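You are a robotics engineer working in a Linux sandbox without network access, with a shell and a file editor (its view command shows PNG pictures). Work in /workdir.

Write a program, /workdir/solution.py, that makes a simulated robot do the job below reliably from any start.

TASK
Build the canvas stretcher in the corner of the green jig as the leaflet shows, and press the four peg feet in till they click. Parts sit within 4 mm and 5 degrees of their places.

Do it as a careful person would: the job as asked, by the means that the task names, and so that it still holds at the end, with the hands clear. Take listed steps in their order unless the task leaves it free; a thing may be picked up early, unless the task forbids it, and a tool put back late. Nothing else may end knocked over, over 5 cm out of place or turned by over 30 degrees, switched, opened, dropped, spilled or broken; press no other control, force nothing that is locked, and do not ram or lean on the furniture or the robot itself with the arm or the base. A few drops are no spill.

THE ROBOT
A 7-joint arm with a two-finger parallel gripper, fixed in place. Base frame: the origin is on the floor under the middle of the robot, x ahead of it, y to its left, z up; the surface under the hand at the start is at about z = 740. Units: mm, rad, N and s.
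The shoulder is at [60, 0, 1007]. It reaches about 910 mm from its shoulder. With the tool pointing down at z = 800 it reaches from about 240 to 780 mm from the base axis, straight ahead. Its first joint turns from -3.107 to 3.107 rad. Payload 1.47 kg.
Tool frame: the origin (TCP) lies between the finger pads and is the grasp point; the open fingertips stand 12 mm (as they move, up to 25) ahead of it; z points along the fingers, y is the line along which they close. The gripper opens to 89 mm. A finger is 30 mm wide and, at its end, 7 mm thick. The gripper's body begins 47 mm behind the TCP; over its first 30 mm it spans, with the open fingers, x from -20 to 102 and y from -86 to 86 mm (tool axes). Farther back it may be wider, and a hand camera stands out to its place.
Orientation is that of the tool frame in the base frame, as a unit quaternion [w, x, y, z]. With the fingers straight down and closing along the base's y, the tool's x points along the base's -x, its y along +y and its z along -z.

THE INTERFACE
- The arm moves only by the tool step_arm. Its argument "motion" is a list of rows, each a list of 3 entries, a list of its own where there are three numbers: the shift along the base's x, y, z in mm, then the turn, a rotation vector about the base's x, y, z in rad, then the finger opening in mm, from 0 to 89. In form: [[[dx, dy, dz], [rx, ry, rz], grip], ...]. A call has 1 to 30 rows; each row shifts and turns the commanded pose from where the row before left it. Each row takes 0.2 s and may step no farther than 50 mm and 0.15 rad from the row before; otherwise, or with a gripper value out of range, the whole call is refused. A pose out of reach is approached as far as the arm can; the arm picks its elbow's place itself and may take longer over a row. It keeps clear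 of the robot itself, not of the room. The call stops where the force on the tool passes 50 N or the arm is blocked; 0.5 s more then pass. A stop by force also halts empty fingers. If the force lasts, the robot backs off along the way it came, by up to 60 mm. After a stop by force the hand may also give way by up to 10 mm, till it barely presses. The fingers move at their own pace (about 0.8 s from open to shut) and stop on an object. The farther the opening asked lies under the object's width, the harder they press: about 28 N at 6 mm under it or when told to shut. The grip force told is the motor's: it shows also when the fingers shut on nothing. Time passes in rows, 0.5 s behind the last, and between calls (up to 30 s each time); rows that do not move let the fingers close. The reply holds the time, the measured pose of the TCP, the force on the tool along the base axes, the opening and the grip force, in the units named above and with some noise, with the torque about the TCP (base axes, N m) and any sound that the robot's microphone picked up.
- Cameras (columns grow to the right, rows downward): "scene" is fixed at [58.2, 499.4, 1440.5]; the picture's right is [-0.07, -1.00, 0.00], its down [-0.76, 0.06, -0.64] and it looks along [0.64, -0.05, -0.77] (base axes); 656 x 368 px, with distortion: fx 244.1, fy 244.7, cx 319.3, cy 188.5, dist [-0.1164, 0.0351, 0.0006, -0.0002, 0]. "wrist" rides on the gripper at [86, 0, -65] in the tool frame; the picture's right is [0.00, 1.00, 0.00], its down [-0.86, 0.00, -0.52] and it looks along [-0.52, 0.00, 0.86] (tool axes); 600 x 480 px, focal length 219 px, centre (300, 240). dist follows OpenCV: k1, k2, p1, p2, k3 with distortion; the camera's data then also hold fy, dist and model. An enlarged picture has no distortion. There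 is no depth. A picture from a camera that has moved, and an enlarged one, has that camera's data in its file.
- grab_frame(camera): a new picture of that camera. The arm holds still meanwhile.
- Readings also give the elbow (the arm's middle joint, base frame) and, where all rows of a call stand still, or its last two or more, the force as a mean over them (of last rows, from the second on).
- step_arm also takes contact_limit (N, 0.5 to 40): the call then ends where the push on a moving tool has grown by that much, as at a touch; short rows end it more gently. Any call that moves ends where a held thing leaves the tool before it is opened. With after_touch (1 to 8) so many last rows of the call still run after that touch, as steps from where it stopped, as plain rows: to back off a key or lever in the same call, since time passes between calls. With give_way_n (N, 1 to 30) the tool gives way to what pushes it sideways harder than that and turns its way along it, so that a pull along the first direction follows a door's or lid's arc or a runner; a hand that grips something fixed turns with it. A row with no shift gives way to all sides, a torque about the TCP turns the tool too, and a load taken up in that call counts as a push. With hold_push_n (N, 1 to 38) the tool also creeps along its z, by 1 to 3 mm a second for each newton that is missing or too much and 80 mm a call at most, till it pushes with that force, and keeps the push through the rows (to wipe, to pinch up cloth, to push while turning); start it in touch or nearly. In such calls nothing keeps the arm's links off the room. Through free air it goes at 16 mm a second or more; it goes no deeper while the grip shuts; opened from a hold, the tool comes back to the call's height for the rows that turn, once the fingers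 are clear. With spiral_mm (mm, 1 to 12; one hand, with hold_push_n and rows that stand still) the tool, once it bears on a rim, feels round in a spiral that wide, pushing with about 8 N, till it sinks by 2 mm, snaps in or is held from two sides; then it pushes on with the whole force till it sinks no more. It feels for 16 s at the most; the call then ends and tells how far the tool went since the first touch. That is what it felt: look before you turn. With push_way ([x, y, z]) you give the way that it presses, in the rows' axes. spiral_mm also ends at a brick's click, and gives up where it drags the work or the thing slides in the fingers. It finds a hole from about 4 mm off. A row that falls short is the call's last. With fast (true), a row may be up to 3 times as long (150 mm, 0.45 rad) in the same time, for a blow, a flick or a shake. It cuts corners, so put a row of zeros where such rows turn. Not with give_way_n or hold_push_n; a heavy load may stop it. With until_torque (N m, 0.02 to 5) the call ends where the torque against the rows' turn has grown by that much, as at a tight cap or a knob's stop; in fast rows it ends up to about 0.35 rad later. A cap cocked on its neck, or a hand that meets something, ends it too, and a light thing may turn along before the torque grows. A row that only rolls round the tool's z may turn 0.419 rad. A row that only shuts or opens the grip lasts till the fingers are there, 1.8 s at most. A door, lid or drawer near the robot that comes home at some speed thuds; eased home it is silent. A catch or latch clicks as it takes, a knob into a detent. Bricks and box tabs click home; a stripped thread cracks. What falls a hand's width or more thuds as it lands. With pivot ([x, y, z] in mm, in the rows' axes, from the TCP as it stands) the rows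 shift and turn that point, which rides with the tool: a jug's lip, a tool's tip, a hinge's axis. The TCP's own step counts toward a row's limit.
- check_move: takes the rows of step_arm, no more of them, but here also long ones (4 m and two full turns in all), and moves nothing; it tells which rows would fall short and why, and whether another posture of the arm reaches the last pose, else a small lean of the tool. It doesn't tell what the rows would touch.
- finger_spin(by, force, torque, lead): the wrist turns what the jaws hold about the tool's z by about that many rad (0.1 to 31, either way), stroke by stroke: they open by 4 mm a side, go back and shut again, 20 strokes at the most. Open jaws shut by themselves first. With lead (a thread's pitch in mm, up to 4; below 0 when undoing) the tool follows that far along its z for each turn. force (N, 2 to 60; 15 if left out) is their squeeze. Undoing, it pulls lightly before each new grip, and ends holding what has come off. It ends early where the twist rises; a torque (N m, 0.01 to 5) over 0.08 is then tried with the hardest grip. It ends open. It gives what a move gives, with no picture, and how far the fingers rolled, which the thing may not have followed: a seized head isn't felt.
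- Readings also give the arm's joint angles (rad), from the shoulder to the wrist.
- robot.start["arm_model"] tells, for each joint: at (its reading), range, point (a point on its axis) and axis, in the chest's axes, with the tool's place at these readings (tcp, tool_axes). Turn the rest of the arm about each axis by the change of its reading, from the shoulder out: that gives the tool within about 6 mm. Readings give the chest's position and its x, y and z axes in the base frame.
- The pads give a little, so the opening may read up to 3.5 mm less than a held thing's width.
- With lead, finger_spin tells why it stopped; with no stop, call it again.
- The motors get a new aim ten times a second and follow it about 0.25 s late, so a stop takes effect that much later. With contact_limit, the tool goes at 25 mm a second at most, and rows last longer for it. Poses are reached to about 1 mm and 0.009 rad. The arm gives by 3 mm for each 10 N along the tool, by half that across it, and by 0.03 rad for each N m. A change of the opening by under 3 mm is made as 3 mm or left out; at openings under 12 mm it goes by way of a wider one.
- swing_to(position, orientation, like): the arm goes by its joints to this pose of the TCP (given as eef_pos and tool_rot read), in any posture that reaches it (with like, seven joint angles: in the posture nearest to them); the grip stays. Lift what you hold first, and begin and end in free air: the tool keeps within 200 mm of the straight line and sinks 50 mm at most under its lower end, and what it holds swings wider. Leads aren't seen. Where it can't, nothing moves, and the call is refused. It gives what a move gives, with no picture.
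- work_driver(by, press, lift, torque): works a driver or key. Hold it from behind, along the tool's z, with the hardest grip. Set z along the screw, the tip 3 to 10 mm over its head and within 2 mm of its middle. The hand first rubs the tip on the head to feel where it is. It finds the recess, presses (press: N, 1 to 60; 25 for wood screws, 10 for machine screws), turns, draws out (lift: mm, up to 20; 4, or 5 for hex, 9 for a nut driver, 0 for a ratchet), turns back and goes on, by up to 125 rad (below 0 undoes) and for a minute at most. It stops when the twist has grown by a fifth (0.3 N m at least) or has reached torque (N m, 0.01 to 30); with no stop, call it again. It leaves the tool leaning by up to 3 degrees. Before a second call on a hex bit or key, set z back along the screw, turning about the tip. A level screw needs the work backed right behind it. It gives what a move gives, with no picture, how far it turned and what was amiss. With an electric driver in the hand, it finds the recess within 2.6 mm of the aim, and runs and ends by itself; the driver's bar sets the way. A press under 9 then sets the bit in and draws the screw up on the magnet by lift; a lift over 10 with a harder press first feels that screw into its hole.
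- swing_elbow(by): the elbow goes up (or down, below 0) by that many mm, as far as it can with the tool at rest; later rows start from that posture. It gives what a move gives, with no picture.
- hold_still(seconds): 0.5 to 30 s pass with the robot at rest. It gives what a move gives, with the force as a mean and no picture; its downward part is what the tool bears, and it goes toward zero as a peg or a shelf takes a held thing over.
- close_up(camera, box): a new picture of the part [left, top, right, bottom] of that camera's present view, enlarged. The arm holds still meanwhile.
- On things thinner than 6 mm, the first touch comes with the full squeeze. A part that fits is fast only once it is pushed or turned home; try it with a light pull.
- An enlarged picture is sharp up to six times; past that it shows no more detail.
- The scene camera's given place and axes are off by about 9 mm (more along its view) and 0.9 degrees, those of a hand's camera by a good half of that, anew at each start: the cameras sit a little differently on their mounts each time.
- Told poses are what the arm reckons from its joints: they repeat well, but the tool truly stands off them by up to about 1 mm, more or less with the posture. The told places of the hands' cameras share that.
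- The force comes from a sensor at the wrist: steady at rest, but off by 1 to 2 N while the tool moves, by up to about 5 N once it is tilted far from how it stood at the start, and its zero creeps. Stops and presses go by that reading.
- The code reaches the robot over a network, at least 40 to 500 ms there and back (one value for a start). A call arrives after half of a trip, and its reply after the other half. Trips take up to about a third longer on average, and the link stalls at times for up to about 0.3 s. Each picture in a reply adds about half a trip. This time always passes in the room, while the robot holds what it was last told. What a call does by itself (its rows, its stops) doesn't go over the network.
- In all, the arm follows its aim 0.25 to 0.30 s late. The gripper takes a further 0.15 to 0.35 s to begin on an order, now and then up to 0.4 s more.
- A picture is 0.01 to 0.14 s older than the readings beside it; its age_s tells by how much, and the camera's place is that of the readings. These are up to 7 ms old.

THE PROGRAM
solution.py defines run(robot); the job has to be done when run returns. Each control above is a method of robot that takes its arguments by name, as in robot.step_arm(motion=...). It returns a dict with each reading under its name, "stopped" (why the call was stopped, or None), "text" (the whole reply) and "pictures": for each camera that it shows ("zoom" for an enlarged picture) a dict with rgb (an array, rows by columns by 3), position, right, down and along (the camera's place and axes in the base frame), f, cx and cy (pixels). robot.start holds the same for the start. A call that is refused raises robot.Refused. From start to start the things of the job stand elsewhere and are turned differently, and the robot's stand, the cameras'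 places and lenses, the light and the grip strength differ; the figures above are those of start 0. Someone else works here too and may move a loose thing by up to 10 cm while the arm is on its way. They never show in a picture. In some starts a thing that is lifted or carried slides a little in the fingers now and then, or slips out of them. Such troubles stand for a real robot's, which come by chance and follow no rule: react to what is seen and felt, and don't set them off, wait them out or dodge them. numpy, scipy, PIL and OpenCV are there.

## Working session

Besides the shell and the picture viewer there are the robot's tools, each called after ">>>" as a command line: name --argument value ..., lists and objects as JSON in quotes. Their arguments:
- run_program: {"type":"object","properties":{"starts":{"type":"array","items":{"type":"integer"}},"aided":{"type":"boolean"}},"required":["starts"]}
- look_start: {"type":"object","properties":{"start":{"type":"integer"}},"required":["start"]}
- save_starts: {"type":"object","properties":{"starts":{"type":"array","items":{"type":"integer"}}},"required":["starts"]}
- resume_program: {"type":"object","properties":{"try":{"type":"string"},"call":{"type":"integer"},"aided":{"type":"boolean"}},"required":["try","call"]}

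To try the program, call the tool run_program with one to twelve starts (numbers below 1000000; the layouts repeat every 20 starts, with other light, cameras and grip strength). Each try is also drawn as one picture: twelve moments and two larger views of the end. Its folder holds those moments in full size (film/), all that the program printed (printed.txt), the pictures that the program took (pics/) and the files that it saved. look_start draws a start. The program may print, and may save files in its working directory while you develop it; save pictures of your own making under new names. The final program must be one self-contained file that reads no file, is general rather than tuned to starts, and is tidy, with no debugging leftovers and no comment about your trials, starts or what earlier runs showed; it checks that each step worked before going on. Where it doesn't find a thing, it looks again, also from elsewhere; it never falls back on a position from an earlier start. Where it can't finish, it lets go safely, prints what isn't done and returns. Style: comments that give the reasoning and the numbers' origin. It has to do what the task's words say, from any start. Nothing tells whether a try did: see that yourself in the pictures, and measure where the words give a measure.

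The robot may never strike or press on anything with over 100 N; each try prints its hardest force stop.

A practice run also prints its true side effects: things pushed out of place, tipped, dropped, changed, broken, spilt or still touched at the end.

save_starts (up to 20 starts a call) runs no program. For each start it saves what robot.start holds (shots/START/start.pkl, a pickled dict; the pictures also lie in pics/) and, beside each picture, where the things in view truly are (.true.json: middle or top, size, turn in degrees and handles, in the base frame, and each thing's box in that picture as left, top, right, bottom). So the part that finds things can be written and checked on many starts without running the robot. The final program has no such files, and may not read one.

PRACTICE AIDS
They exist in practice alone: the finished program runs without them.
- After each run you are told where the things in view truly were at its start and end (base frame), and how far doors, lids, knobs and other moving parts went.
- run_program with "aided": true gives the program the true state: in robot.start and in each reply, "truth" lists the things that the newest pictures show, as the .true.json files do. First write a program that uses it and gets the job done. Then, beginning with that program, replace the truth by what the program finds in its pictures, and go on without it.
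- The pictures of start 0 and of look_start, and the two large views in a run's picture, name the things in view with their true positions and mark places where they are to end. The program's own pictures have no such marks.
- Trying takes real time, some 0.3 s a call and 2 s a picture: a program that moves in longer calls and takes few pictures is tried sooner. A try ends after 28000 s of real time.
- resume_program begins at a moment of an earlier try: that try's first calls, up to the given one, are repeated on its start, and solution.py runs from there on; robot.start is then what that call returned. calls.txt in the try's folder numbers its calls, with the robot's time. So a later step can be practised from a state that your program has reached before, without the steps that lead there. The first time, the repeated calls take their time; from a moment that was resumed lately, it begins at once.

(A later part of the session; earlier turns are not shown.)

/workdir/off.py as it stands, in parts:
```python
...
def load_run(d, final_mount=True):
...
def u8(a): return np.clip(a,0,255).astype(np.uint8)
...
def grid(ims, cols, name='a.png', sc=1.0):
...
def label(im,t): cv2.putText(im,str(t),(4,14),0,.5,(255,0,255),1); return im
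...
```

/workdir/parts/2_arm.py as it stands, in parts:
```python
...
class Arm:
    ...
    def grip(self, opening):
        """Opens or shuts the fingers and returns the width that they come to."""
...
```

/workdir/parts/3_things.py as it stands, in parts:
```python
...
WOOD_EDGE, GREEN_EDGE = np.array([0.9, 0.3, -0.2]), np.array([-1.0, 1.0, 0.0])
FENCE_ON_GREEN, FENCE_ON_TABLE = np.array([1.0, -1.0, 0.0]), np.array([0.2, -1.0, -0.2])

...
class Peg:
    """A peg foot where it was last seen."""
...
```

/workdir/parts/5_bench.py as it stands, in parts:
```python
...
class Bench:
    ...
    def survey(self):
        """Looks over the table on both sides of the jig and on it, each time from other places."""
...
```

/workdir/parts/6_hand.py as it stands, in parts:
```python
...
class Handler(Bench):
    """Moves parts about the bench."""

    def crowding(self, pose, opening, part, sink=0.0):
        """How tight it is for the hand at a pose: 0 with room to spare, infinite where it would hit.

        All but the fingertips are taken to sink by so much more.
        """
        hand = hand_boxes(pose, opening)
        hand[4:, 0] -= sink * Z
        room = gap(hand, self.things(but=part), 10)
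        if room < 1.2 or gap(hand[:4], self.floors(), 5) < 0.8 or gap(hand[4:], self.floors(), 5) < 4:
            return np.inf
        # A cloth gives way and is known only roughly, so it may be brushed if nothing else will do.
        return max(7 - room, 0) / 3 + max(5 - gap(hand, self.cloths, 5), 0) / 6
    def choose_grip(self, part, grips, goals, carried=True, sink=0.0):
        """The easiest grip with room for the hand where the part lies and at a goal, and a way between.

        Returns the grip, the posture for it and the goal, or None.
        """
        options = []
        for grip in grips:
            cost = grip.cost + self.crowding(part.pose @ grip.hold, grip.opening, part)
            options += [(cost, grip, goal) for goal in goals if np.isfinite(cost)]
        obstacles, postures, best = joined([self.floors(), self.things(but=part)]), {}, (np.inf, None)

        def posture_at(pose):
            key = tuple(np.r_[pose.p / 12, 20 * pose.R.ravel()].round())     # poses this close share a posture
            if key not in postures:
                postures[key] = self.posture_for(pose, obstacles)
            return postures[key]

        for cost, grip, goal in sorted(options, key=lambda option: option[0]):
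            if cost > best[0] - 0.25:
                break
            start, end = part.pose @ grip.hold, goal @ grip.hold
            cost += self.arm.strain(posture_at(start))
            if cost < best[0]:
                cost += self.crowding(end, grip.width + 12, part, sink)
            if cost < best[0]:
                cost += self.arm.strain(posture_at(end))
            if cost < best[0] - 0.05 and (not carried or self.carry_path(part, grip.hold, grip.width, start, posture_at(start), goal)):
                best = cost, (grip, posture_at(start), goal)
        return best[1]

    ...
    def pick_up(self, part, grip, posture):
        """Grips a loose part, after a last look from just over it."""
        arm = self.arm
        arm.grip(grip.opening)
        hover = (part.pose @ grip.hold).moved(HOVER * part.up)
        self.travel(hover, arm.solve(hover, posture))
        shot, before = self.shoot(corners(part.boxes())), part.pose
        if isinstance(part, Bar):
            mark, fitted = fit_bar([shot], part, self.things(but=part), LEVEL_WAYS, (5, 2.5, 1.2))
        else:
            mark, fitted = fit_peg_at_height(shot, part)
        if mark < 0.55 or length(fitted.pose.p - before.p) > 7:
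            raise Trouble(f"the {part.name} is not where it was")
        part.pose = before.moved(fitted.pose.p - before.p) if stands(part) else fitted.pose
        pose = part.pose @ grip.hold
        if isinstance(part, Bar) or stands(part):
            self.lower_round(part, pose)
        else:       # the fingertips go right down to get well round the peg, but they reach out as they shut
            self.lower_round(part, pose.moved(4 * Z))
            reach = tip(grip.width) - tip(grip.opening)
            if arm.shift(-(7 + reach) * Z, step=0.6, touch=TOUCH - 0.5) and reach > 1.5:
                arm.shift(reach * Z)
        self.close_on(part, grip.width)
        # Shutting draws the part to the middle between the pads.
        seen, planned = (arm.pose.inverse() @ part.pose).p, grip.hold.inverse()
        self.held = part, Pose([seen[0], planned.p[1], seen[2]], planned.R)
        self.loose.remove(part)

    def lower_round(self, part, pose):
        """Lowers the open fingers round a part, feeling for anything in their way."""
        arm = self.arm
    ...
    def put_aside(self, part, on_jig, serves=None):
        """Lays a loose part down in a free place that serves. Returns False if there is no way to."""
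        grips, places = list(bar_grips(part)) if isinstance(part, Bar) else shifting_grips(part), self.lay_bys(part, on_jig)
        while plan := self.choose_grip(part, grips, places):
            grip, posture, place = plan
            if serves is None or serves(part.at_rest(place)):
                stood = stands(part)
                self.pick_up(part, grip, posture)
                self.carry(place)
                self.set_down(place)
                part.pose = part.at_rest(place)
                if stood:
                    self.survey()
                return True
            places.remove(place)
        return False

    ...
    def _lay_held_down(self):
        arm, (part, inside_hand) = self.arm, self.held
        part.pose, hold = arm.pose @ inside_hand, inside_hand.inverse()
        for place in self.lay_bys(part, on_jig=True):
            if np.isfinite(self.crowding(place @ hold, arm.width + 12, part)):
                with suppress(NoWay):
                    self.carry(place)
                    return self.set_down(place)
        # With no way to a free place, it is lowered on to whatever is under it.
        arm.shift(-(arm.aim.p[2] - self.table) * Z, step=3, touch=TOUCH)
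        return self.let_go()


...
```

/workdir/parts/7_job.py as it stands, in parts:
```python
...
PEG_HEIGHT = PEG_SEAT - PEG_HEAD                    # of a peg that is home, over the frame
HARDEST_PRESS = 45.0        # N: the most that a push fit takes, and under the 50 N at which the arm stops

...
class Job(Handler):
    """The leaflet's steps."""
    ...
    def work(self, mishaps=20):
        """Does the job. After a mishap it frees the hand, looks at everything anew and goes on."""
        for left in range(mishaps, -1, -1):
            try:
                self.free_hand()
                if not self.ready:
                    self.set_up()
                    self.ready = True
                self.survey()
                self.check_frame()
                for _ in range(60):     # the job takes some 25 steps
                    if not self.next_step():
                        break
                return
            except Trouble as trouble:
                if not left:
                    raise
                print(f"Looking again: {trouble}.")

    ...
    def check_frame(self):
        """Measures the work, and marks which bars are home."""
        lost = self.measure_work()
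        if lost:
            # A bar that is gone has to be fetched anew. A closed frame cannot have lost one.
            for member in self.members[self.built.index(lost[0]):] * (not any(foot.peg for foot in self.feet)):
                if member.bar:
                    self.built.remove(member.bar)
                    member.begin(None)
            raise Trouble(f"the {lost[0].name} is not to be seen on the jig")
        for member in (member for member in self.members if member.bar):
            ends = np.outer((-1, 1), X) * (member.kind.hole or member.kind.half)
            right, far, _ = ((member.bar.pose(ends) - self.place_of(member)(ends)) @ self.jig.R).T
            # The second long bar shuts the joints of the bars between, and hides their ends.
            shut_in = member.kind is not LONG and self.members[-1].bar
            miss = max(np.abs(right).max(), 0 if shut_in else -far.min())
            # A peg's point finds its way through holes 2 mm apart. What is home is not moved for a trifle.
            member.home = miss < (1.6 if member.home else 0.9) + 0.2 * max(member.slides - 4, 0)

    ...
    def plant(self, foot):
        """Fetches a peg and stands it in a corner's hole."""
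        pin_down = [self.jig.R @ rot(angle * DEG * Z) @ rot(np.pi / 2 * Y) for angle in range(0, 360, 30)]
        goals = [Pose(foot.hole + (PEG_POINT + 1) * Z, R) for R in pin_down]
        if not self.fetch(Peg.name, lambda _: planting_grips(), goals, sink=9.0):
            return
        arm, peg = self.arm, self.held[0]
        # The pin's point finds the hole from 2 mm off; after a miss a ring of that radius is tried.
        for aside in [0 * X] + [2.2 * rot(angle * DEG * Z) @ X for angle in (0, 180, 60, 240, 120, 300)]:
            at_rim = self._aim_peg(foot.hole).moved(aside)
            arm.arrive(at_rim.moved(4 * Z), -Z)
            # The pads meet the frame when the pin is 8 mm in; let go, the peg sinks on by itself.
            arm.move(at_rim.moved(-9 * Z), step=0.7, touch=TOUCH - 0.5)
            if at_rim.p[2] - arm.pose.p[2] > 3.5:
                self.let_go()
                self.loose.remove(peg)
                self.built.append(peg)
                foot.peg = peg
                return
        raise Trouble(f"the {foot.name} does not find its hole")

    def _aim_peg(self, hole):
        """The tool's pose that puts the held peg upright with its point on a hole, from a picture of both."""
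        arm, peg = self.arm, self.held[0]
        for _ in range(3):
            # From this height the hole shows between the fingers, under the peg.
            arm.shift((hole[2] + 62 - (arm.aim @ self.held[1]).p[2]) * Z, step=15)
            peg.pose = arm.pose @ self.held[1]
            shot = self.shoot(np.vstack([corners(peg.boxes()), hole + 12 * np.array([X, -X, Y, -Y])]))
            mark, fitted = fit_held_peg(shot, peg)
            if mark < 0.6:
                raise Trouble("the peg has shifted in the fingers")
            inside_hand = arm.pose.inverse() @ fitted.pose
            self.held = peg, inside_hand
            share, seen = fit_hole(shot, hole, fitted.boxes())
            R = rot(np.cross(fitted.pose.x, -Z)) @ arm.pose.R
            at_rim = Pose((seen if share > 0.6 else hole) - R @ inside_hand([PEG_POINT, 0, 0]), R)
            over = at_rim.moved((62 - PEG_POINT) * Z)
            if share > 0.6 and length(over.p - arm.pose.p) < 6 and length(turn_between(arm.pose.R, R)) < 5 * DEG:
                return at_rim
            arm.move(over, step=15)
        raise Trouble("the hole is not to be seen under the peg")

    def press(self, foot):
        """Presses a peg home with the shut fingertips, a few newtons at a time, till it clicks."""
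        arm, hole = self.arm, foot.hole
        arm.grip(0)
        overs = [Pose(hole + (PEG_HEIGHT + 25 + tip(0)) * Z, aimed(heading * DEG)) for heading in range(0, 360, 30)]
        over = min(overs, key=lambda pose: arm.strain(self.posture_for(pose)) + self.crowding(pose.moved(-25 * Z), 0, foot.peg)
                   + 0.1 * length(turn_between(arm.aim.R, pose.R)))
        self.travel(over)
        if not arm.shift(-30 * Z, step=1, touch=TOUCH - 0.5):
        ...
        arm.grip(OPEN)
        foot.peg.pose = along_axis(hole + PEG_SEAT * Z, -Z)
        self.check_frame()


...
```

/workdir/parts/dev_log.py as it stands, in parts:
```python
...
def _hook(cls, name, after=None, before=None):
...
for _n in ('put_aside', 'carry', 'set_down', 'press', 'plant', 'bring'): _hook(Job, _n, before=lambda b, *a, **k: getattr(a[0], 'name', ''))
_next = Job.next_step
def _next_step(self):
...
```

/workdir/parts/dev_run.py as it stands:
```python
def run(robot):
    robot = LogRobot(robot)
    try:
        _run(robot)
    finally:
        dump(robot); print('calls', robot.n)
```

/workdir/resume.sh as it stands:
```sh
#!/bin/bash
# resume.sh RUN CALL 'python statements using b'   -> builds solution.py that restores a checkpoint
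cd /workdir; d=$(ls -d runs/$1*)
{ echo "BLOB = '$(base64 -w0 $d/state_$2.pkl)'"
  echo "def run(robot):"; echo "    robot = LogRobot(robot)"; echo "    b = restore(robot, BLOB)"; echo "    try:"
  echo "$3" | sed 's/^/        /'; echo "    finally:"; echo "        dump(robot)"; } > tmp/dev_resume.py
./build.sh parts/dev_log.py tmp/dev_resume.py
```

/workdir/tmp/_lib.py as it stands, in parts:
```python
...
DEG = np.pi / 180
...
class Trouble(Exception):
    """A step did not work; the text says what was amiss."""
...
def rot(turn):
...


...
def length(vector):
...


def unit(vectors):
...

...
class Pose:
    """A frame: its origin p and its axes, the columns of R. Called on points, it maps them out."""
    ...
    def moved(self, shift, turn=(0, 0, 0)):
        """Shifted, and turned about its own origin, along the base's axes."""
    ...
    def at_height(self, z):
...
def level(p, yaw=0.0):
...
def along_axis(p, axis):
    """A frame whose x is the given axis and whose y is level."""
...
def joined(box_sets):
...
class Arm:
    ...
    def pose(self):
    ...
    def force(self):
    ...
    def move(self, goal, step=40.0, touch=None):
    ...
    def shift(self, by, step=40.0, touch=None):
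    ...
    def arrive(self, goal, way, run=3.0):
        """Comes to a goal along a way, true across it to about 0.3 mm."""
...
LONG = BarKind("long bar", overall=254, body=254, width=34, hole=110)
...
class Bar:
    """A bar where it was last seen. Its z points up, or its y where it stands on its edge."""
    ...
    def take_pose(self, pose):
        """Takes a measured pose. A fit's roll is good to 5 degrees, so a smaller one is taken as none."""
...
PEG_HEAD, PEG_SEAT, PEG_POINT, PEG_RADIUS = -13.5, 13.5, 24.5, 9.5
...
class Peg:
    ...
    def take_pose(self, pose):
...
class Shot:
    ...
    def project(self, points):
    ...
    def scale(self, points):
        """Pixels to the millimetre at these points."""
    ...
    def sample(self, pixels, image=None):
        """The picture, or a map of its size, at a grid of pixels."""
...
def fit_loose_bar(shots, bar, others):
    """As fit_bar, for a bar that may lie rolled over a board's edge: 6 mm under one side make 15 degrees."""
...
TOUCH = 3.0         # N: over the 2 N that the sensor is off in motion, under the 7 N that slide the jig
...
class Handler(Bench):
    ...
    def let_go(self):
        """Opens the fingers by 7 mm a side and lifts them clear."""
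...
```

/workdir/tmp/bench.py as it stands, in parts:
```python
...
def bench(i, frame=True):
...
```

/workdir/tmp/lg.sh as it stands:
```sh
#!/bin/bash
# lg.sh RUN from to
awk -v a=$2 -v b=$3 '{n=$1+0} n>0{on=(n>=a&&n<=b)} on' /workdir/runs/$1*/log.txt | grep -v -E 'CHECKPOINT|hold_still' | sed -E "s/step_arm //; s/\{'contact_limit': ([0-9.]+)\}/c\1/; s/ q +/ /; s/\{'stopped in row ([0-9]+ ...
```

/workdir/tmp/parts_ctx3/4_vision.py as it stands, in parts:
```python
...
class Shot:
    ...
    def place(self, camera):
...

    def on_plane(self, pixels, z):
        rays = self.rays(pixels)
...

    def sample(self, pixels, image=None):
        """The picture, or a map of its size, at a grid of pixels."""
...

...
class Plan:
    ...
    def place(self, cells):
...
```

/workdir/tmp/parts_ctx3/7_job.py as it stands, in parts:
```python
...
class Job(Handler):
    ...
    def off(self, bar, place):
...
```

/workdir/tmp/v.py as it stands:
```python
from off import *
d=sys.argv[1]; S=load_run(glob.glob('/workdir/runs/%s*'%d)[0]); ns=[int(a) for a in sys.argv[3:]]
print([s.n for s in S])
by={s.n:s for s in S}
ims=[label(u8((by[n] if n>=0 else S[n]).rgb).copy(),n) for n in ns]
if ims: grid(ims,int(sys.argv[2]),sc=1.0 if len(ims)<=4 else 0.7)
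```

```bash
cd /workdir && python3 - <<'E'
import re
p='parts/7_job.py'; s=open(p).read()
old=s[s.index("        arm, peg = self.arm, self.held[0]\n        # The pin's point finds"):s.index("    def _aim_peg")]
new='''        peg = self.held[0]
        if not any(self._feel_in(self._aim_peg(foot.hole)) for _ in range(3)):
            raise Trouble(f"the {foot.name} does not find its hole")
        self.let_go()       # it sinks on by itself, till its catch bears
        self._seat(peg, foot)

    def _seat(self, peg, foot):
        self.loose.remove(peg)
        self.built.append(peg)
        foot.peg, peg.pose = peg, along_axis(foot.hole + (PEG_SEAT + 2) * Z, -Z)

    def _feel_in(self, at_rim):
        """Lowers the held peg till the pads meet the frame, 5 to 8 mm on. Returns False if its pin stays outside.

        The pin's round end slides in from about 1.2 mm off. From farther it is rubbed round till it does.
        """
        arm = self.arm
        arm.arrive(at_rim.moved(4 * Z), -Z)
        unloaded, steps = arm.force[2], 0
        arm.move(at_rim.moved(-9 * Z), step=0.7, touch=TOUCH - 0.5)
        if at_rim.p[2] - arm.pose.p[2] > 4.5:
            return True
        for _ in range(40):
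            push = arm.force[2] - unloaded
            steps += push > RUB - 1     # the spiral waits while the pin sinks
            # Its steps and its turns lie 1.3 mm apart.
            aim = at_rim.moved(0.73 * np.sqrt(steps) * rot(3.54 * np.sqrt(steps) * Z) @ X)
            arm.move(aim.at_height(arm.aim.p[2] - np.clip(0.5 * (RUB - push), -1, 1.5)))
            if at_rim.p[2] - arm.pose.p[2] > 3.5:
                arm.move(Pose([*arm.pose.p[:2], arm.aim.p[2]], arm.aim.R))
                arm.shift(-6 * Z, step=0.7, touch=TOUCH - 0.5)
                return True
        return False

'''
s=s.replace(old,new)
s=s.replace('''HARDEST_PRESS = 45.0 ''','''RUB = 4.0                   # N: on a peg that seeks its hole; its friction is then too little to drag the frame
HARDEST_PRESS = 45.0 ''')
open(p,'w').write(s)
E
./resume.sh 019 424 '
foot = b.feet[0]; arm = b.arm
pin_down = [b.jig.R @ rot(angle * DEG * Z) @ rot(np.pi / 2 * Y) for angle in range(0, 360, 30)]
goals = [Pose(foot.hole + (PEG_POINT + 1) * Z, R) for R in pin_down]
b.fetch(Peg.name, lambda _: planting_grips(), goals, sink=9.0)
for off in ((0,1.2,0), (1.5,0,0), (-1.5,0,0), (0,-1.5,0), (2.2,0,0), (0,-2.2,0), (-2.2,0,0), (0,2.2,0), (2,2,0), (-2,2,0)):
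    at_rim = b._aim_peg(foot.hole); c = at_rim.p.copy(); at_rim = at_rim.moved(np.array(off, float))
    n = robot.n
    ok = b._feel_in(at_rim)
    print(off, "aim", c.round(1), ok, "calls", n, robot.n - n, "end", (arm.pose.p - c).round(1), arm.force.round(1), "in hand", b.held[1].p.round(1))
    arm.shift(18 * Z, step=2)
arm.shift(30 * Z)
b.robot.hold_still(seconds=0.5)
' && cat > /dev/null
```

```text
(no output)
```

>>> resume_program --try "019_start0" --call 424

```text
start 0: the program ran to its end; ended at 912 s after 193 calls; force stops 0; side effects: st foot2 is still touched; picture: runs/023_start0/film.png
truly, at the start (base frame, mm): long bar middle [172.0, 597.0, 755.0], turned -131.0 degrees; long bar middle [271.0, 517.0, 755.0], turned -131.0 degrees; cross brace middle [207.0, 541.0, 755.0], turned -131.0 degrees; short bar middle [582.0, 209.0, 755.0], turned -135.0 degrees; short bar middle [553.0, 92.0, 755.0], turned -128.0 degrees; peg foot middle [559.0, -9.0, 749.0], turned 0.0 degrees; peg foot middle [654.0, 60.0, 755.0], turned 54.0 degrees; peg foot middle [716.0, 296.0, 749.0], turned -76.0 degrees; peg foot middle [771.0, 242.0, 749.0], turned -43.0 degrees; corner jig middle [421.0, 364.0, 754.0], turned -45.0 degrees; short bar board middle [626.0, 159.0, 749.0], turned -45.0 degrees
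truly, at the end (base frame, mm): long bar middle [370.0, 320.0, 769.0], turned 135.0 degrees; long bar middle [491.0, 442.0, 769.0], turned -45.0 degrees; cross brace middle [431.0, 380.0, 769.0], turned -135.0 degrees; short bar middle [352.0, 457.0, 769.0], turned -135.0 degrees; short bar middle [510.0, 302.0, 769.0], turned -136.0 degrees; peg foot middle [559.0, -9.0, 749.0], turned 0.0 degrees; peg foot middle [653.0, 60.0, 755.0], turned 127.0 degrees; peg foot middle [414.0, 520.0, 839.0], turned 166.0 degrees; peg foot middle [771.0, 242.0, 749.0], turned -43.0 degrees; corner jig middle [421.0, 365.0, 754.0], turned -45.0 degrees; long bar board middle [220.0, 556.0, 743.0], turned -41.0 degrees; stretcher leaflet middle [724.0, 499.0, 873.0], turned -47.0 degrees; yellow towel middle [176.0, 864.0, 762.0], its own corners [[105.0, 855.0, 741.0], [138.0, 769.0, 768.0], [175.0, 768.0, 741.0], [319.0, 918.0, 743.0]], 28% lying open
(0, 1.2, 0) aim [394.2 524.4 809. ] True calls 445 18 end [ 0.9 -0.1 -6.1] [-1.1  2.2  1.8] in hand [ 2.3 -0.4 19.9]
(1.5, 0, 0) aim [394.3 524.  809.2] True calls 466 15 end [-0.  -0.1 -5.7] [-0.9  1.8  1.8] in hand [ 3.1 -0.9 20. ]
(-1.5, 0, 0) aim [393.6 524.1 810.1] True calls 484 7 end [-0.5 -0.1 -6.8] [-0.9  1.9  1.7] in hand [ 2.4 -0.5 20.9]
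(0, -1.5, 0) aim [392.7 523.4 809.7] True calls 494 12 end [ 0.5 -1.3 -6.3] [-1.1  2.3  1.5] in hand [ 2.9 -0.8 21. ]
(2.2, 0, 0) aim [392.6 521.8 809.1] True calls 509 15 end [ 2.3  0.  -5.6] [-1.2  1.7  1.6] in hand [ 3.2 -0.9 20.1]
(0, -2.2, 0) aim [394.5 521.9 809.8] True calls 527 12 end [ 0.9 -1.1 -6.1] [-0.9  1.9  1.7] in hand [ 2.8 -0.2 20.5]
(-2.2, 0, 0) aim [395.4 521.  809. ] True calls 542 13 end [-0.9 -0.4 -5.4] [-1.1  1.8  1.7] in hand [ 3.4 -0.2 20.1]
(0, 2.2, 0) aim [394.  520.8 809.7] True calls 558 15 end [-2.   2.2 -6. ] [-0.8  1.6  1.6] in hand [ 3.  -0.1 20.7]
(2, 2, 0) aim [391.9 522.4 810.3] True calls 576 14 end [ 1.4  1.5 -6.6] [-0.7  1.4  1.7] in hand [ 2.3 -0.5 20.6]
(-2, 2, 0) aim [393.2 524.  809.4] True calls 593 21 end [ 1.2  1.4 -5.5] [-0.9  0.9  1.1] in hand [ 3.3 -0.4 20.4]
```

```bash
cd /workdir && python3 - <<'E'
def sub(p, old, new, n=1):
    s=open(p).read(); assert s.count(old)>=1, (p, old); open(p,'w').write(s.replace(old,new))
J='parts/7_job.py'; H='parts/6_hand.py'; B='parts/5_bench.py'; A='parts/2_arm.py'
# upright pegs in holes
sub(J,'''                self.survey()
                self.check_frame()
                for _ in''','''                self.survey()
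                self.check_frame()
                self.note_planted()
                for _ in''')
sub(J,'''    def _seat(self, peg, foot):''','''    def note_planted(self):
        """A peg that a survey has found upright over a corner's hole stands in it."""
        for foot, part in itertools.product(self.feet, list(self.loose)):
            if (foot.member.bar and not foot.peg and part.name == Peg.name and abs(part.pose.x[2]) > 0.8
                    and length(part.pose.p - foot.hole - (PEG_SEAT + 2) * Z) < 6):
                self._seat(part, foot)

    def _seat(self, peg, foot):''')
sub(J,'''            # A peg's point finds its way through holes 2 mm apart. What is home is not moved for a trifle.
            member.home = miss < (1.6 if member.home else 0.9) + 0.2 * max(member.slides - 4, 0)''',
'''            # A pin finds its way through holes up to 1.6 mm apart. What is home is not moved for a trifle.
            trifle = 2.0 if member is self.members[0] else 1.5
            member.home = miss < (trifle if member.home else 0.9) + 0.2 * max(member.slides - 4, 0)''')
sub(J,'''        foot.peg.pose = along_axis(hole + PEG_SEAT * Z, -Z)
        self.check_frame()''','''        if not foot.home:       # the holes under it may be out of line: the bars are judged strictly again
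            for member in self.members[1:]:
                member.home = False
        self.check_frame()''')
sub(J,"            except Trouble as trouble:\n                if not left:","            except (Trouble, self.robot.Refused) as trouble:\n                if not left:")
sub(J,"    except Trouble as trouble:\n        print(f\"Giving up: {trouble}.\")\n        with suppress(Trouble):","    except (Trouble, robot.Refused) as trouble:\n        print(f\"Giving up: {trouble}.\")\n        with suppress(Trouble, robot.Refused):")
# failed grips
sub(H,'''    """Moves parts about the bench."""
''','''    """Moves parts about the bench."""

    def __init__(self, robot):
        super().__init__(robot)
        self.failed = []        # the tool's poses in grips that did not work
''')
sub(H,'''            cost = grip.cost + self.crowding(part.pose @ grip.hold, grip.opening, part)
''','''            pose = part.pose @ grip.hold
            cost = grip.cost + self.crowding(pose, grip.opening, part)
            cost += sum(length(pose.p - other.p) < 5 and length(pose.R - other.R) < 0.1 for other in self.failed)
''')
sub(H,'''        arm = self.arm
        arm.grip(grip.opening)
        hover =''','''        arm = self.arm
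        self.failed.append(part.pose @ grip.hold)
        arm.grip(grip.opening)
        hover =''')
sub(H,'''        self.loose.remove(part)

    def lower_round''','''        self.loose.remove(part)
        self.failed.pop()

    def lower_round''')
sub(H,"if np.isfinite(self.crowding(place @ hold, arm.width + 12, part)):","# The pads may reach a little lower than a peg that has slid between them.\n            if np.isfinite(self.crowding(place.moved(4 * Z) @ hold, arm.width + 12, part)):")
sub('parts/3_things.py','FENCE_ON_GREEN, FENCE_ON_TABLE = np.array([1.0, -1.0, 0.0]), np.array([0.2, -1.0, -0.2])','FENCE_ON_TABLE = np.array([0.2, -1.0, -0.2])')
s=open('parts/4_vision.py').read()
i=s.index('    def on_plane'); j=s.index('    def sample')
open('parts/4_vision.py','w').write(s[:i]+s[j:])
s=open('parts/dev_log.py').read()
s=s.replace("_next = Job.next_step","_hook(Job, '_feel_in', lambda b, r, a: '%s %s n%d' % (r, (b.arm.pose.p - a.p).round(1), b.robot.n))\n_hook(Job, 'press', lambda b, r, f: '%s' % f.home)\n_next = Job.next_step")
open('parts/dev_log.py','w').write(s)
E
grep -n on_plane parts/[1-9]* off.py; cat > tmp/ov.sh <<'E'
#!/bin/bash
# ov.sh RUN : one-line-per-step overview, terse
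for d in /workdir/runs/$1*; do echo "== $(basename $d) $(tail -1 $d/printed.txt | cut -c1-60) | $(grep -E '^[0-9]+ [0-9]+s' $d/log.txt | tail -1 | cut -d' ' -f1,2)"
grep '##' $d/log.txt | sed 's/^## //' | awk '/^CHECKPOINT/{c=$2;next}
/^bring /{printf "[%s]B ",c} /^slide (first|left|right|cross|second)/{printf "s%s ",substr($2,1,1)} /^plant /{printf "[%s]P ",c} /^put_aside/{printf "aside "} /^press (True|False)/{printf "press:%s ",$2} /^_feel_in/{printf "in:%s ",$2}
/^TROUBLE/{printf "\n  !%s %s\n",c,substr($0,9,130)} END{print ""}'; done
E
chmod +x tmp/ov.sh; ./build.sh parts/dev_log.py parts/dev_run.py
```

```text
(no output)
```

>>> run_program --starts '[21,22,23,24]'

```text
start 21: the program ran to its end; ended at 927 s after 554 calls; force stops 0; side effects: none; picture: runs/024_start21/film.png
truly, at the start (base frame, mm): long bar middle [82.0, 702.0, 755.0], turned -136.0 degrees; long bar middle [173.0, 613.0, 755.0], turned -136.0 degrees; cross brace middle [112.0, 642.0, 755.0], turned -136.0 degrees; short bar middle [511.0, 279.0, 755.0], turned -135.0 degrees; short bar middle [553.0, 228.0, 755.0], turned -135.0 degrees; peg foot middle [422.0, 180.0, 751.0], turned -151.0 degrees; peg foot middle [580.0, 50.0, 749.0], turned -154.0 degrees; peg foot middle [745.0, 272.0, 749.0], turned -8.0 degrees; peg foot middle [668.0, 286.0, 754.0], turned 79.0 degrees; short bar board middle [555.0, 230.0, 749.0], turned -45.0 degrees
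truly, at the end (base frame, mm): long bar middle [82.0, 702.0, 755.0], turned -136.0 degrees; long bar middle [173.0, 613.0, 755.0], turned -136.0 degrees; cross brace middle [112.0, 642.0, 755.0], turned -136.0 degrees; short bar middle [511.0, 279.0, 755.0], turned -135.0 degrees; short bar middle [553.0, 228.0, 755.0], turned -135.0 degrees; peg foot middle [422.0, 180.0, 751.0], turned -151.0 degrees; peg foot middle [580.0, 50.0, 749.0], turned -154.0 degrees; peg foot middle [745.0, 272.0, 749.0], turned -8.0 degrees; peg foot middle [668.0, 286.0, 754.0], turned 79.0 degrees; long bar board middle [126.0, 656.0, 743.0], turned -46.0 degrees; corner jig middle [350.0, 435.0, 754.0], turned -45.0 degrees; yellow towel middle [106.0, 934.0, 762.0], its own corners [[34.0, 926.0, 741.0], [67.0, 839.0, 768.0], [105.0, 839.0, 741.0], [248.0, 989.0, 743.0]], 28% lying open
Looking again: the long bar's mortise is not to be made out.
Looking again: the long bar's mortise is not to be made out.
Looking again: the long bar's mortise is not to be made out.
Looking again: the long bar's mortise is not to be made out.
Looking again: the long bar's mortise is not to be made out.
Looking again: the long bar's mortise is not to be made out.
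Looking again: the long bar's mortise is not to be made out.
Looking again: the long bar's mortise is not to be made out.
Looking again: the long bar's mortise is not to be made out.
Looking again: the long bar's mortise is not to be made out.
Looking again: the long bar's mortise is not to be made out.
Looking again: the long bar's mortise is not to be made out.
Looking again: the long bar's mortise is not to be made out.
Looking again: the long bar's mortise is not to be made out.
Looking again: the long bar's mortise is not to be made out.
Looking again: the long bar's mortise is not to be made out.
Looking again: the long bar's mortise is not to be made out.
Looking again: the long bar's mortise is not to be made out.
Looking again: the long bar's mortise is not to be made out.
Looking again: the long bar's mortise is not to be made out.
Giving up: the long bar's mortise is not to be made out.
Not done: first long bar, left short bar, right short bar, cross brace, second long bar, far left peg, far right peg, near left peg, near right peg.
calls 533

start 22: the program ran to its end; ended at 968 s after 654 calls; force stops 0; side effects: none; picture: runs/024_start22/film.png
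truly, at the start (base frame, mm): long bar middle [21.0, 659.0, 749.0], turned -119.0 degrees; long bar middle [222.0, 564.0, 755.0], turned -132.0 degrees; cross brace middle [123.0, 529.0, 755.0], turned -128.0 degrees; short bar middle [547.0, 244.0, 755.0], turned -135.0 degrees; short bar middle [588.0, 192.0, 755.0], turned -135.0 degrees; peg foot middle [640.0, 106.0, 754.0], turned -62.0 degrees; peg foot middle [490.0, 85.0, 749.0], turned -55.0 degrees; peg foot middle [751.0, 275.0, 749.0], turned -68.0 degrees; peg foot middle [695.0, 129.0, 749.0], turned -33.0 degrees; corner jig middle [385.0, 400.0, 754.0], turned -45.0 degrees; short bar board middle [590.0, 194.0, 749.0], turned -45.0 degrees; stretcher leaflet middle [569.0, 656.0, 873.0], turned -29.0 degrees
truly, at the end (base frame, mm): long bar middle [337.0, 356.0, 769.0], turned 135.0 degrees; long bar middle [456.0, 477.0, 769.0], turned -45.0 degrees; cross brace middle [397.0, 416.0, 769.0], turned -135.0 degrees; short bar middle [319.0, 494.0, 769.0], turned -135.0 degrees; short bar middle [475.0, 338.0, 769.0], turned -135.0 degrees; peg foot middle [260.0, 434.0, 785.0], turned 114.0 degrees; peg foot middle [379.0, 554.0, 785.0], turned 160.0 degrees; peg foot middle [534.0, 399.0, 785.0], turned -88.0 degrees; peg foot middle [415.0, 278.0, 785.0], turned 152.0 degrees; corner jig middle [385.0, 400.0, 754.0], turned -45.0 degrees; short bar board middle [591.0, 195.0, 749.0], turned -45.0 degrees; long bar board middle [172.0, 604.0, 743.0], turned -42.0 degrees; stretcher leaflet middle [569.0, 656.0, 873.0], turned -29.0 degrees
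The stretcher is built and its four pegs have clicked in.
calls 654

start 23: the program ran to its end; ended at 882 s after 541 calls; force stops 0; side effects: none; picture: runs/024_start23/film.png
truly, at the start (base frame, mm): long bar middle [27.0, 686.0, 755.0], turned -136.0 degrees; long bar middle [119.0, 597.0, 755.0], turned -136.0 degrees; cross brace middle [57.0, 626.0, 755.0], turned -136.0 degrees; short bar middle [419.0, 284.0, 755.0], turned 40.0 degrees; short bar middle [482.0, 228.0, 755.0], turned -135.0 degrees; peg foot middle [520.0, 71.0, 749.0], turned 78.0 degrees; peg foot middle [332.0, 172.0, 749.0], turned 139.0 degrees; peg foot middle [660.0, 229.0, 749.0], turned 164.0 degrees; peg foot middle [639.0, 184.0, 749.0], turned 153.0 degrees; corner jig middle [279.0, 435.0, 754.0], turned -45.0 degrees; long bar board middle [72.0, 640.0, 743.0], turned -46.0 degrees; short bar board middle [484.0, 230.0, 749.0], turned -45.0 degrees
truly, at the end (base frame, mm): long bar middle [230.0, 391.0, 769.0], turned 135.0 degrees; long bar middle [351.0, 511.0, 769.0], turned -45.0 degrees; cross brace middle [290.0, 451.0, 769.0], turned -135.0 degrees; short bar middle [213.0, 530.0, 769.0], turned 45.0 degrees; short bar middle [368.0, 373.0, 769.0], turned -135.0 degrees; peg foot middle [428.0, 433.0, 785.0], turned -41.0 degrees; peg foot middle [273.0, 589.0, 785.0], turned 116.0 degrees; peg foot middle [153.0, 469.0, 785.0], turned 149.0 degrees; peg foot middle [308.0, 313.0, 785.0], turned 69.0 degrees; corner jig middle [279.0, 435.0, 754.0], turned -45.0 degrees; stretcher leaflet middle [563.0, 574.0, 873.0], turned -53.0 degrees; short bar board middle [484.0, 230.0, 749.0], turned -45.0 degrees; long bar board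 middle [72.0, 640.0, 743.0], turned -46.0 degrees
Looking again: the cross brace is not where it was.
The stretcher is built and its four pegs have clicked in.
calls 538

start 24: the program ran to its end; ended at 1205 s after 706 calls; force stops 0; side effects: none; picture: runs/024_start24/film.png
truly, at the start (base frame, mm): long bar middle [128.0, 550.0, 755.0], turned -139.0 degrees; long bar middle [215.0, 456.0, 755.0], turned -139.0 degrees; cross brace middle [155.0, 488.0, 755.0], turned -139.0 degrees; short bar middle [547.0, 173.0, 755.0], turned -135.0 degrees; short bar middle [588.0, 122.0, 755.0], turned -135.0 degrees; peg foot middle [606.0, -35.0, 749.0], turned -65.0 degrees; peg foot middle [457.0, 19.0, 749.0], turned 92.0 degrees; peg foot middle [675.0, 64.0, 754.0], turned -75.0 degrees; peg foot middle [618.0, 107.0, 755.0], turned 139.0 degrees; corner jig middle [385.0, 329.0, 754.0], turned -45.0 degrees; stretcher leaflet middle [548.0, 613.0, 873.0], turned -43.0 degrees; long bar board middle [170.0, 502.0, 743.0], turned -49.0 degrees; short bar board middle [590.0, 124.0, 749.0], turned -45.0 degrees
truly, at the end (base frame, mm): long bar middle [337.0, 286.0, 769.0], turned 135.0 degrees; long bar middle [457.0, 406.0, 769.0], turned -45.0 degrees; cross brace middle [397.0, 346.0, 769.0], turned 45.0 degrees; short bar middle [319.0, 424.0, 769.0], turned -135.0 degrees; short bar middle [475.0, 268.0, 769.0], turned 45.0 degrees; peg foot middle [415.0, 209.0, 785.0], turned -44.0 degrees; peg foot middle [379.0, 483.0, 785.0], turned 137.0 degrees; peg foot middle [260.0, 364.0, 785.0], turned 140.0 degrees; peg foot middle [535.0, 328.0, 785.0], turned -38.0 degrees; corner jig middle [386.0, 329.0, 754.0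], turned -45.0 degrees; short bar board middle [592.0, 126.0, 749.0], turned -45.0 degrees; stretcher leaflet middle [548.0, 613.0, 873.0], turned -43.0 degrees; long bar board middle [170.0, 502.0, 743.0], turned -49.0 degrees
Looking again: stopped in row 10: the held thing left the tool; the commanded pose is now the measured one.
Looking again: stopped in row 1: the held thing left the tool; the commanded pose is now the measured one.
The stretcher is built and its four pegs have clicked in.
calls 706
```

```bash
cd /workdir; tmp/ov.sh 024_start2[234]; grep '##' runs/024_start21/log.txt | head -8 | cut -c1-400; tmp/lg.sh 024_start21 52 60
```

```text
== 024_start22 calls 654 | 654 968s
[54]B sf [98]B sl sl [155]B sr sr [211]B sc sc [269]B ss [323]P in:True press:True sf sr ss [424]P aside [449]P in:True press:True sf [516]P aside [539]P in:True press:True ss [607]P in:True press:True 
== 024_start23 calls 538 | 538 882s
[55]B sf [100]B sl sl [157]B sr sr sr [228]B 
  !228 in pick_up the cross brace is not where it was
[260]B sc sc [318]B ss [361]P in:True press:True [406]P in:True press:True [448]P in:True press:True [493]P in:True press:True 
== 024_start24 calls 706 | 706 1204s
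[53]B 
  !53 in carry stopped in row 10: the held thing left the tool; the commanded pose is now the measured one
[88]B sf sf [148]B sl sl [206]B 
  !206 in set_down stopped in row 1: the held thing left the tool; the commanded pose is now the measured one
[244]B sr sr [302]B sc sc [362]B ss [406]P in:True press:True ss [475]P aside [500]P in:True press:True sf sf ss [599]P in:True press:True [641]P in:True press:True ss 
## set_up [350.9 433.5 759.3] -45.12 mount [ -1.4  -6.1 -11.6  -0.3  -0.6  -0.3] 
## survey peg f[333.2, 123.8, -7.8]/-128 peg f[234.3, -124.9, -7.1]/-138 peg f[399.0, 167.5, -10.7]/-143 peg f[431.8, -114.2, -10.5]/70 short[289.8, -2.4, -4.2]/90 long [-250.5, 0.8, -4.7]/89 long [-378.6, -0.6, -4.7]/89 cross[-315.0, -21.7, -4.5]/89 short[224.1, 4.5, -4.7]/90 (20s)
## check_frame   jig [350.8 433.4] -45.13 
## CHECKPOINT 55 
## bring first long bar
## TROUBLE in inspect the long bar's mortise is not to be made out
## survey peg f[332.9, 124.0, -6.9]/-128 peg f[234.4, -124.7, -7.3]/-137 peg f[398.7, 167.6, -9.6]/-144 peg f[432.0, -113.7, -10.4]/69 short[289.7, -2.2, -4.0]/90 short[223.9, 4.6, -4.2]/90 long [-250.6, 0.9, -4.3]/89 long [-378.3, -0.3, -4.5]/89 cross[-314.7, -21.5, -4.3]/89 (19s)
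## check_frame   jig [351.1 433.6] -45.15 
52 close_up 'box': [156, 0, 539, 306]}
## survey peg f[333.2, 123.8, -7.8]/-128 peg f[234.3, -124.9, -7.1]/-138 peg f[399.0, 167.5, -10.7]/-143 peg f[431.8, -114.2, -10.5]/70 short[289.8, -
53 swing_to -> [314.6, 395.0, 985.5] F [0.5, 0.2, -0.3] w 88.8 [ 1. -0.1 0. 2.2 -0. 0.9 0.2] 
54 close_up 'box': [159, 41, 453, 276]}
## check_frame jig [350.8 433.4] -45.13 
## bring first long bar
56 swing_to -> [267.5, 483.2, 858.8] F [0.0, 1.5, -0.9] w 88.8 [ 1.1 0.2 0. 2.3 1. 0.3 -1.5] 
57 close_up 'box': [88, 30, 366, 252]}
58 swing_to -> [103.5, 603.4, 918.4] F [0.0, -0.7, 0.3] w 88.8 [ 1.5 0.8 0. 1. -0.1 1.6 -0.2] 
59 close_up 'box': [251, 17, 567, 270]}
## TROUBLE in inspect the long bar's mortise is not to be made out
60 n1 d[0. 0. 0.] g89 -> [103.7, 603.5, 918.8] F [0.2, -0.7, -0.1] w 88.8 
```

View /workdir/runs/024_start22/film.png

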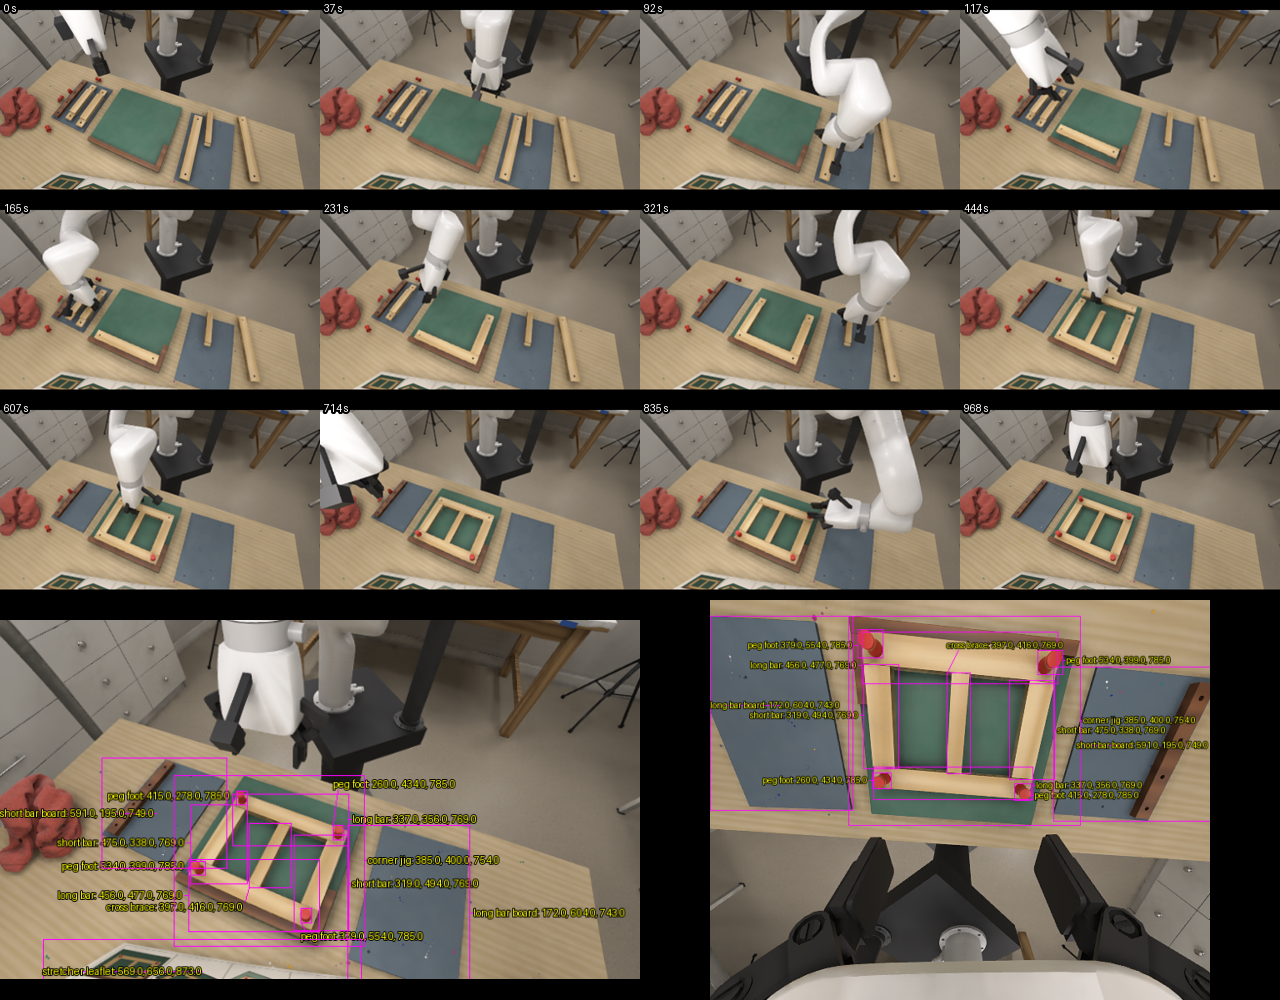

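```bash
cd /workdir; ./py tmp/v.py 024_start21 2 57 59 | cut -c1-100
```

```text
[1, 3, 13, 15, 17, 19, 22, 26, 29, 33, 36, 38, 41, 44, 47, 49, 52, 54, 57, 59, 62, 65, 67, 70, 73, 7
```

View /workdir/tmp/a.png

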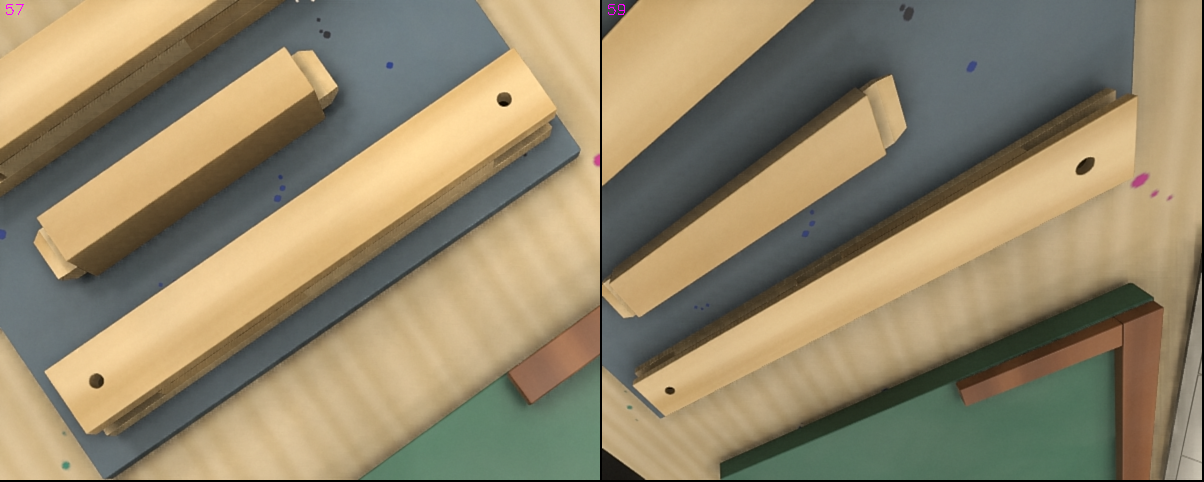

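```bash
cd /workdir && cat > tmp/m1.py <<'E'
from off import *
import re
ims=[]
for d in sorted(glob.glob('/workdir/runs/024*'))+glob.glob('/workdir/runs/019*'):
    S=load_run(d); by={s.n:s for s in S}; L=open(d+'/log.txt').read().split('\n'); shots=[]; cnt=0
    loose=None
    for l in L:
        m=re.match(r'(\d+) (close_up|grab_frame)',l)
        if m: shots.append(int(m.group(1)))
        if l.startswith('## survey'): loose=[(eval(a),int(b)) for a,b in re.findall(r'long (\[.*?\])/(-?\d+)',l)]
        m=re.match(r'## inspect long (\[.*?\])/(-?\d+)',l)
        t='mortise is not' in l
        if (m or t) and cnt<2:
            cnt+=1+t
            p,a=(eval(m.group(1)),int(m.group(2))) if m else min(loose,key=lambda e:length(e[0]))
            sh=[by[n] for n in shots[-2:]]; jig=sh[0].jig
            mark,bar=fit_loose_bar(sh,Bar(LONG,jig@level(p,a*DEG)),joined([])); bar.take_pose(bar.pose)
            row=[]
            for s in sh:
                side=np.sign((s.eye-bar.pose.p)@bar.pose.y)
                g=np.stack(np.meshgrid(np.arange(-50,50,.2),[side*17.],np.arange(14,-14,-.2),indexing='ij'),-1)[:,0].transpose(1,0,2)
                im=s.sample(s.project(bar.pose(g))); im=im*200/np.percentile(im[35:105],95)
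                row.append(label(u8(im).copy(),'%s n%d side%d face %.2f %.1fpx/mm'%(d[-7:],s.n,side,unit(s.eye-bar.pose.p)@bar.pose.y*side,s.scale(bar.pose.p))))
            ims+=row
grid(ims,2)
E
./py tmp/m1.py
```

```text
(no output)
```

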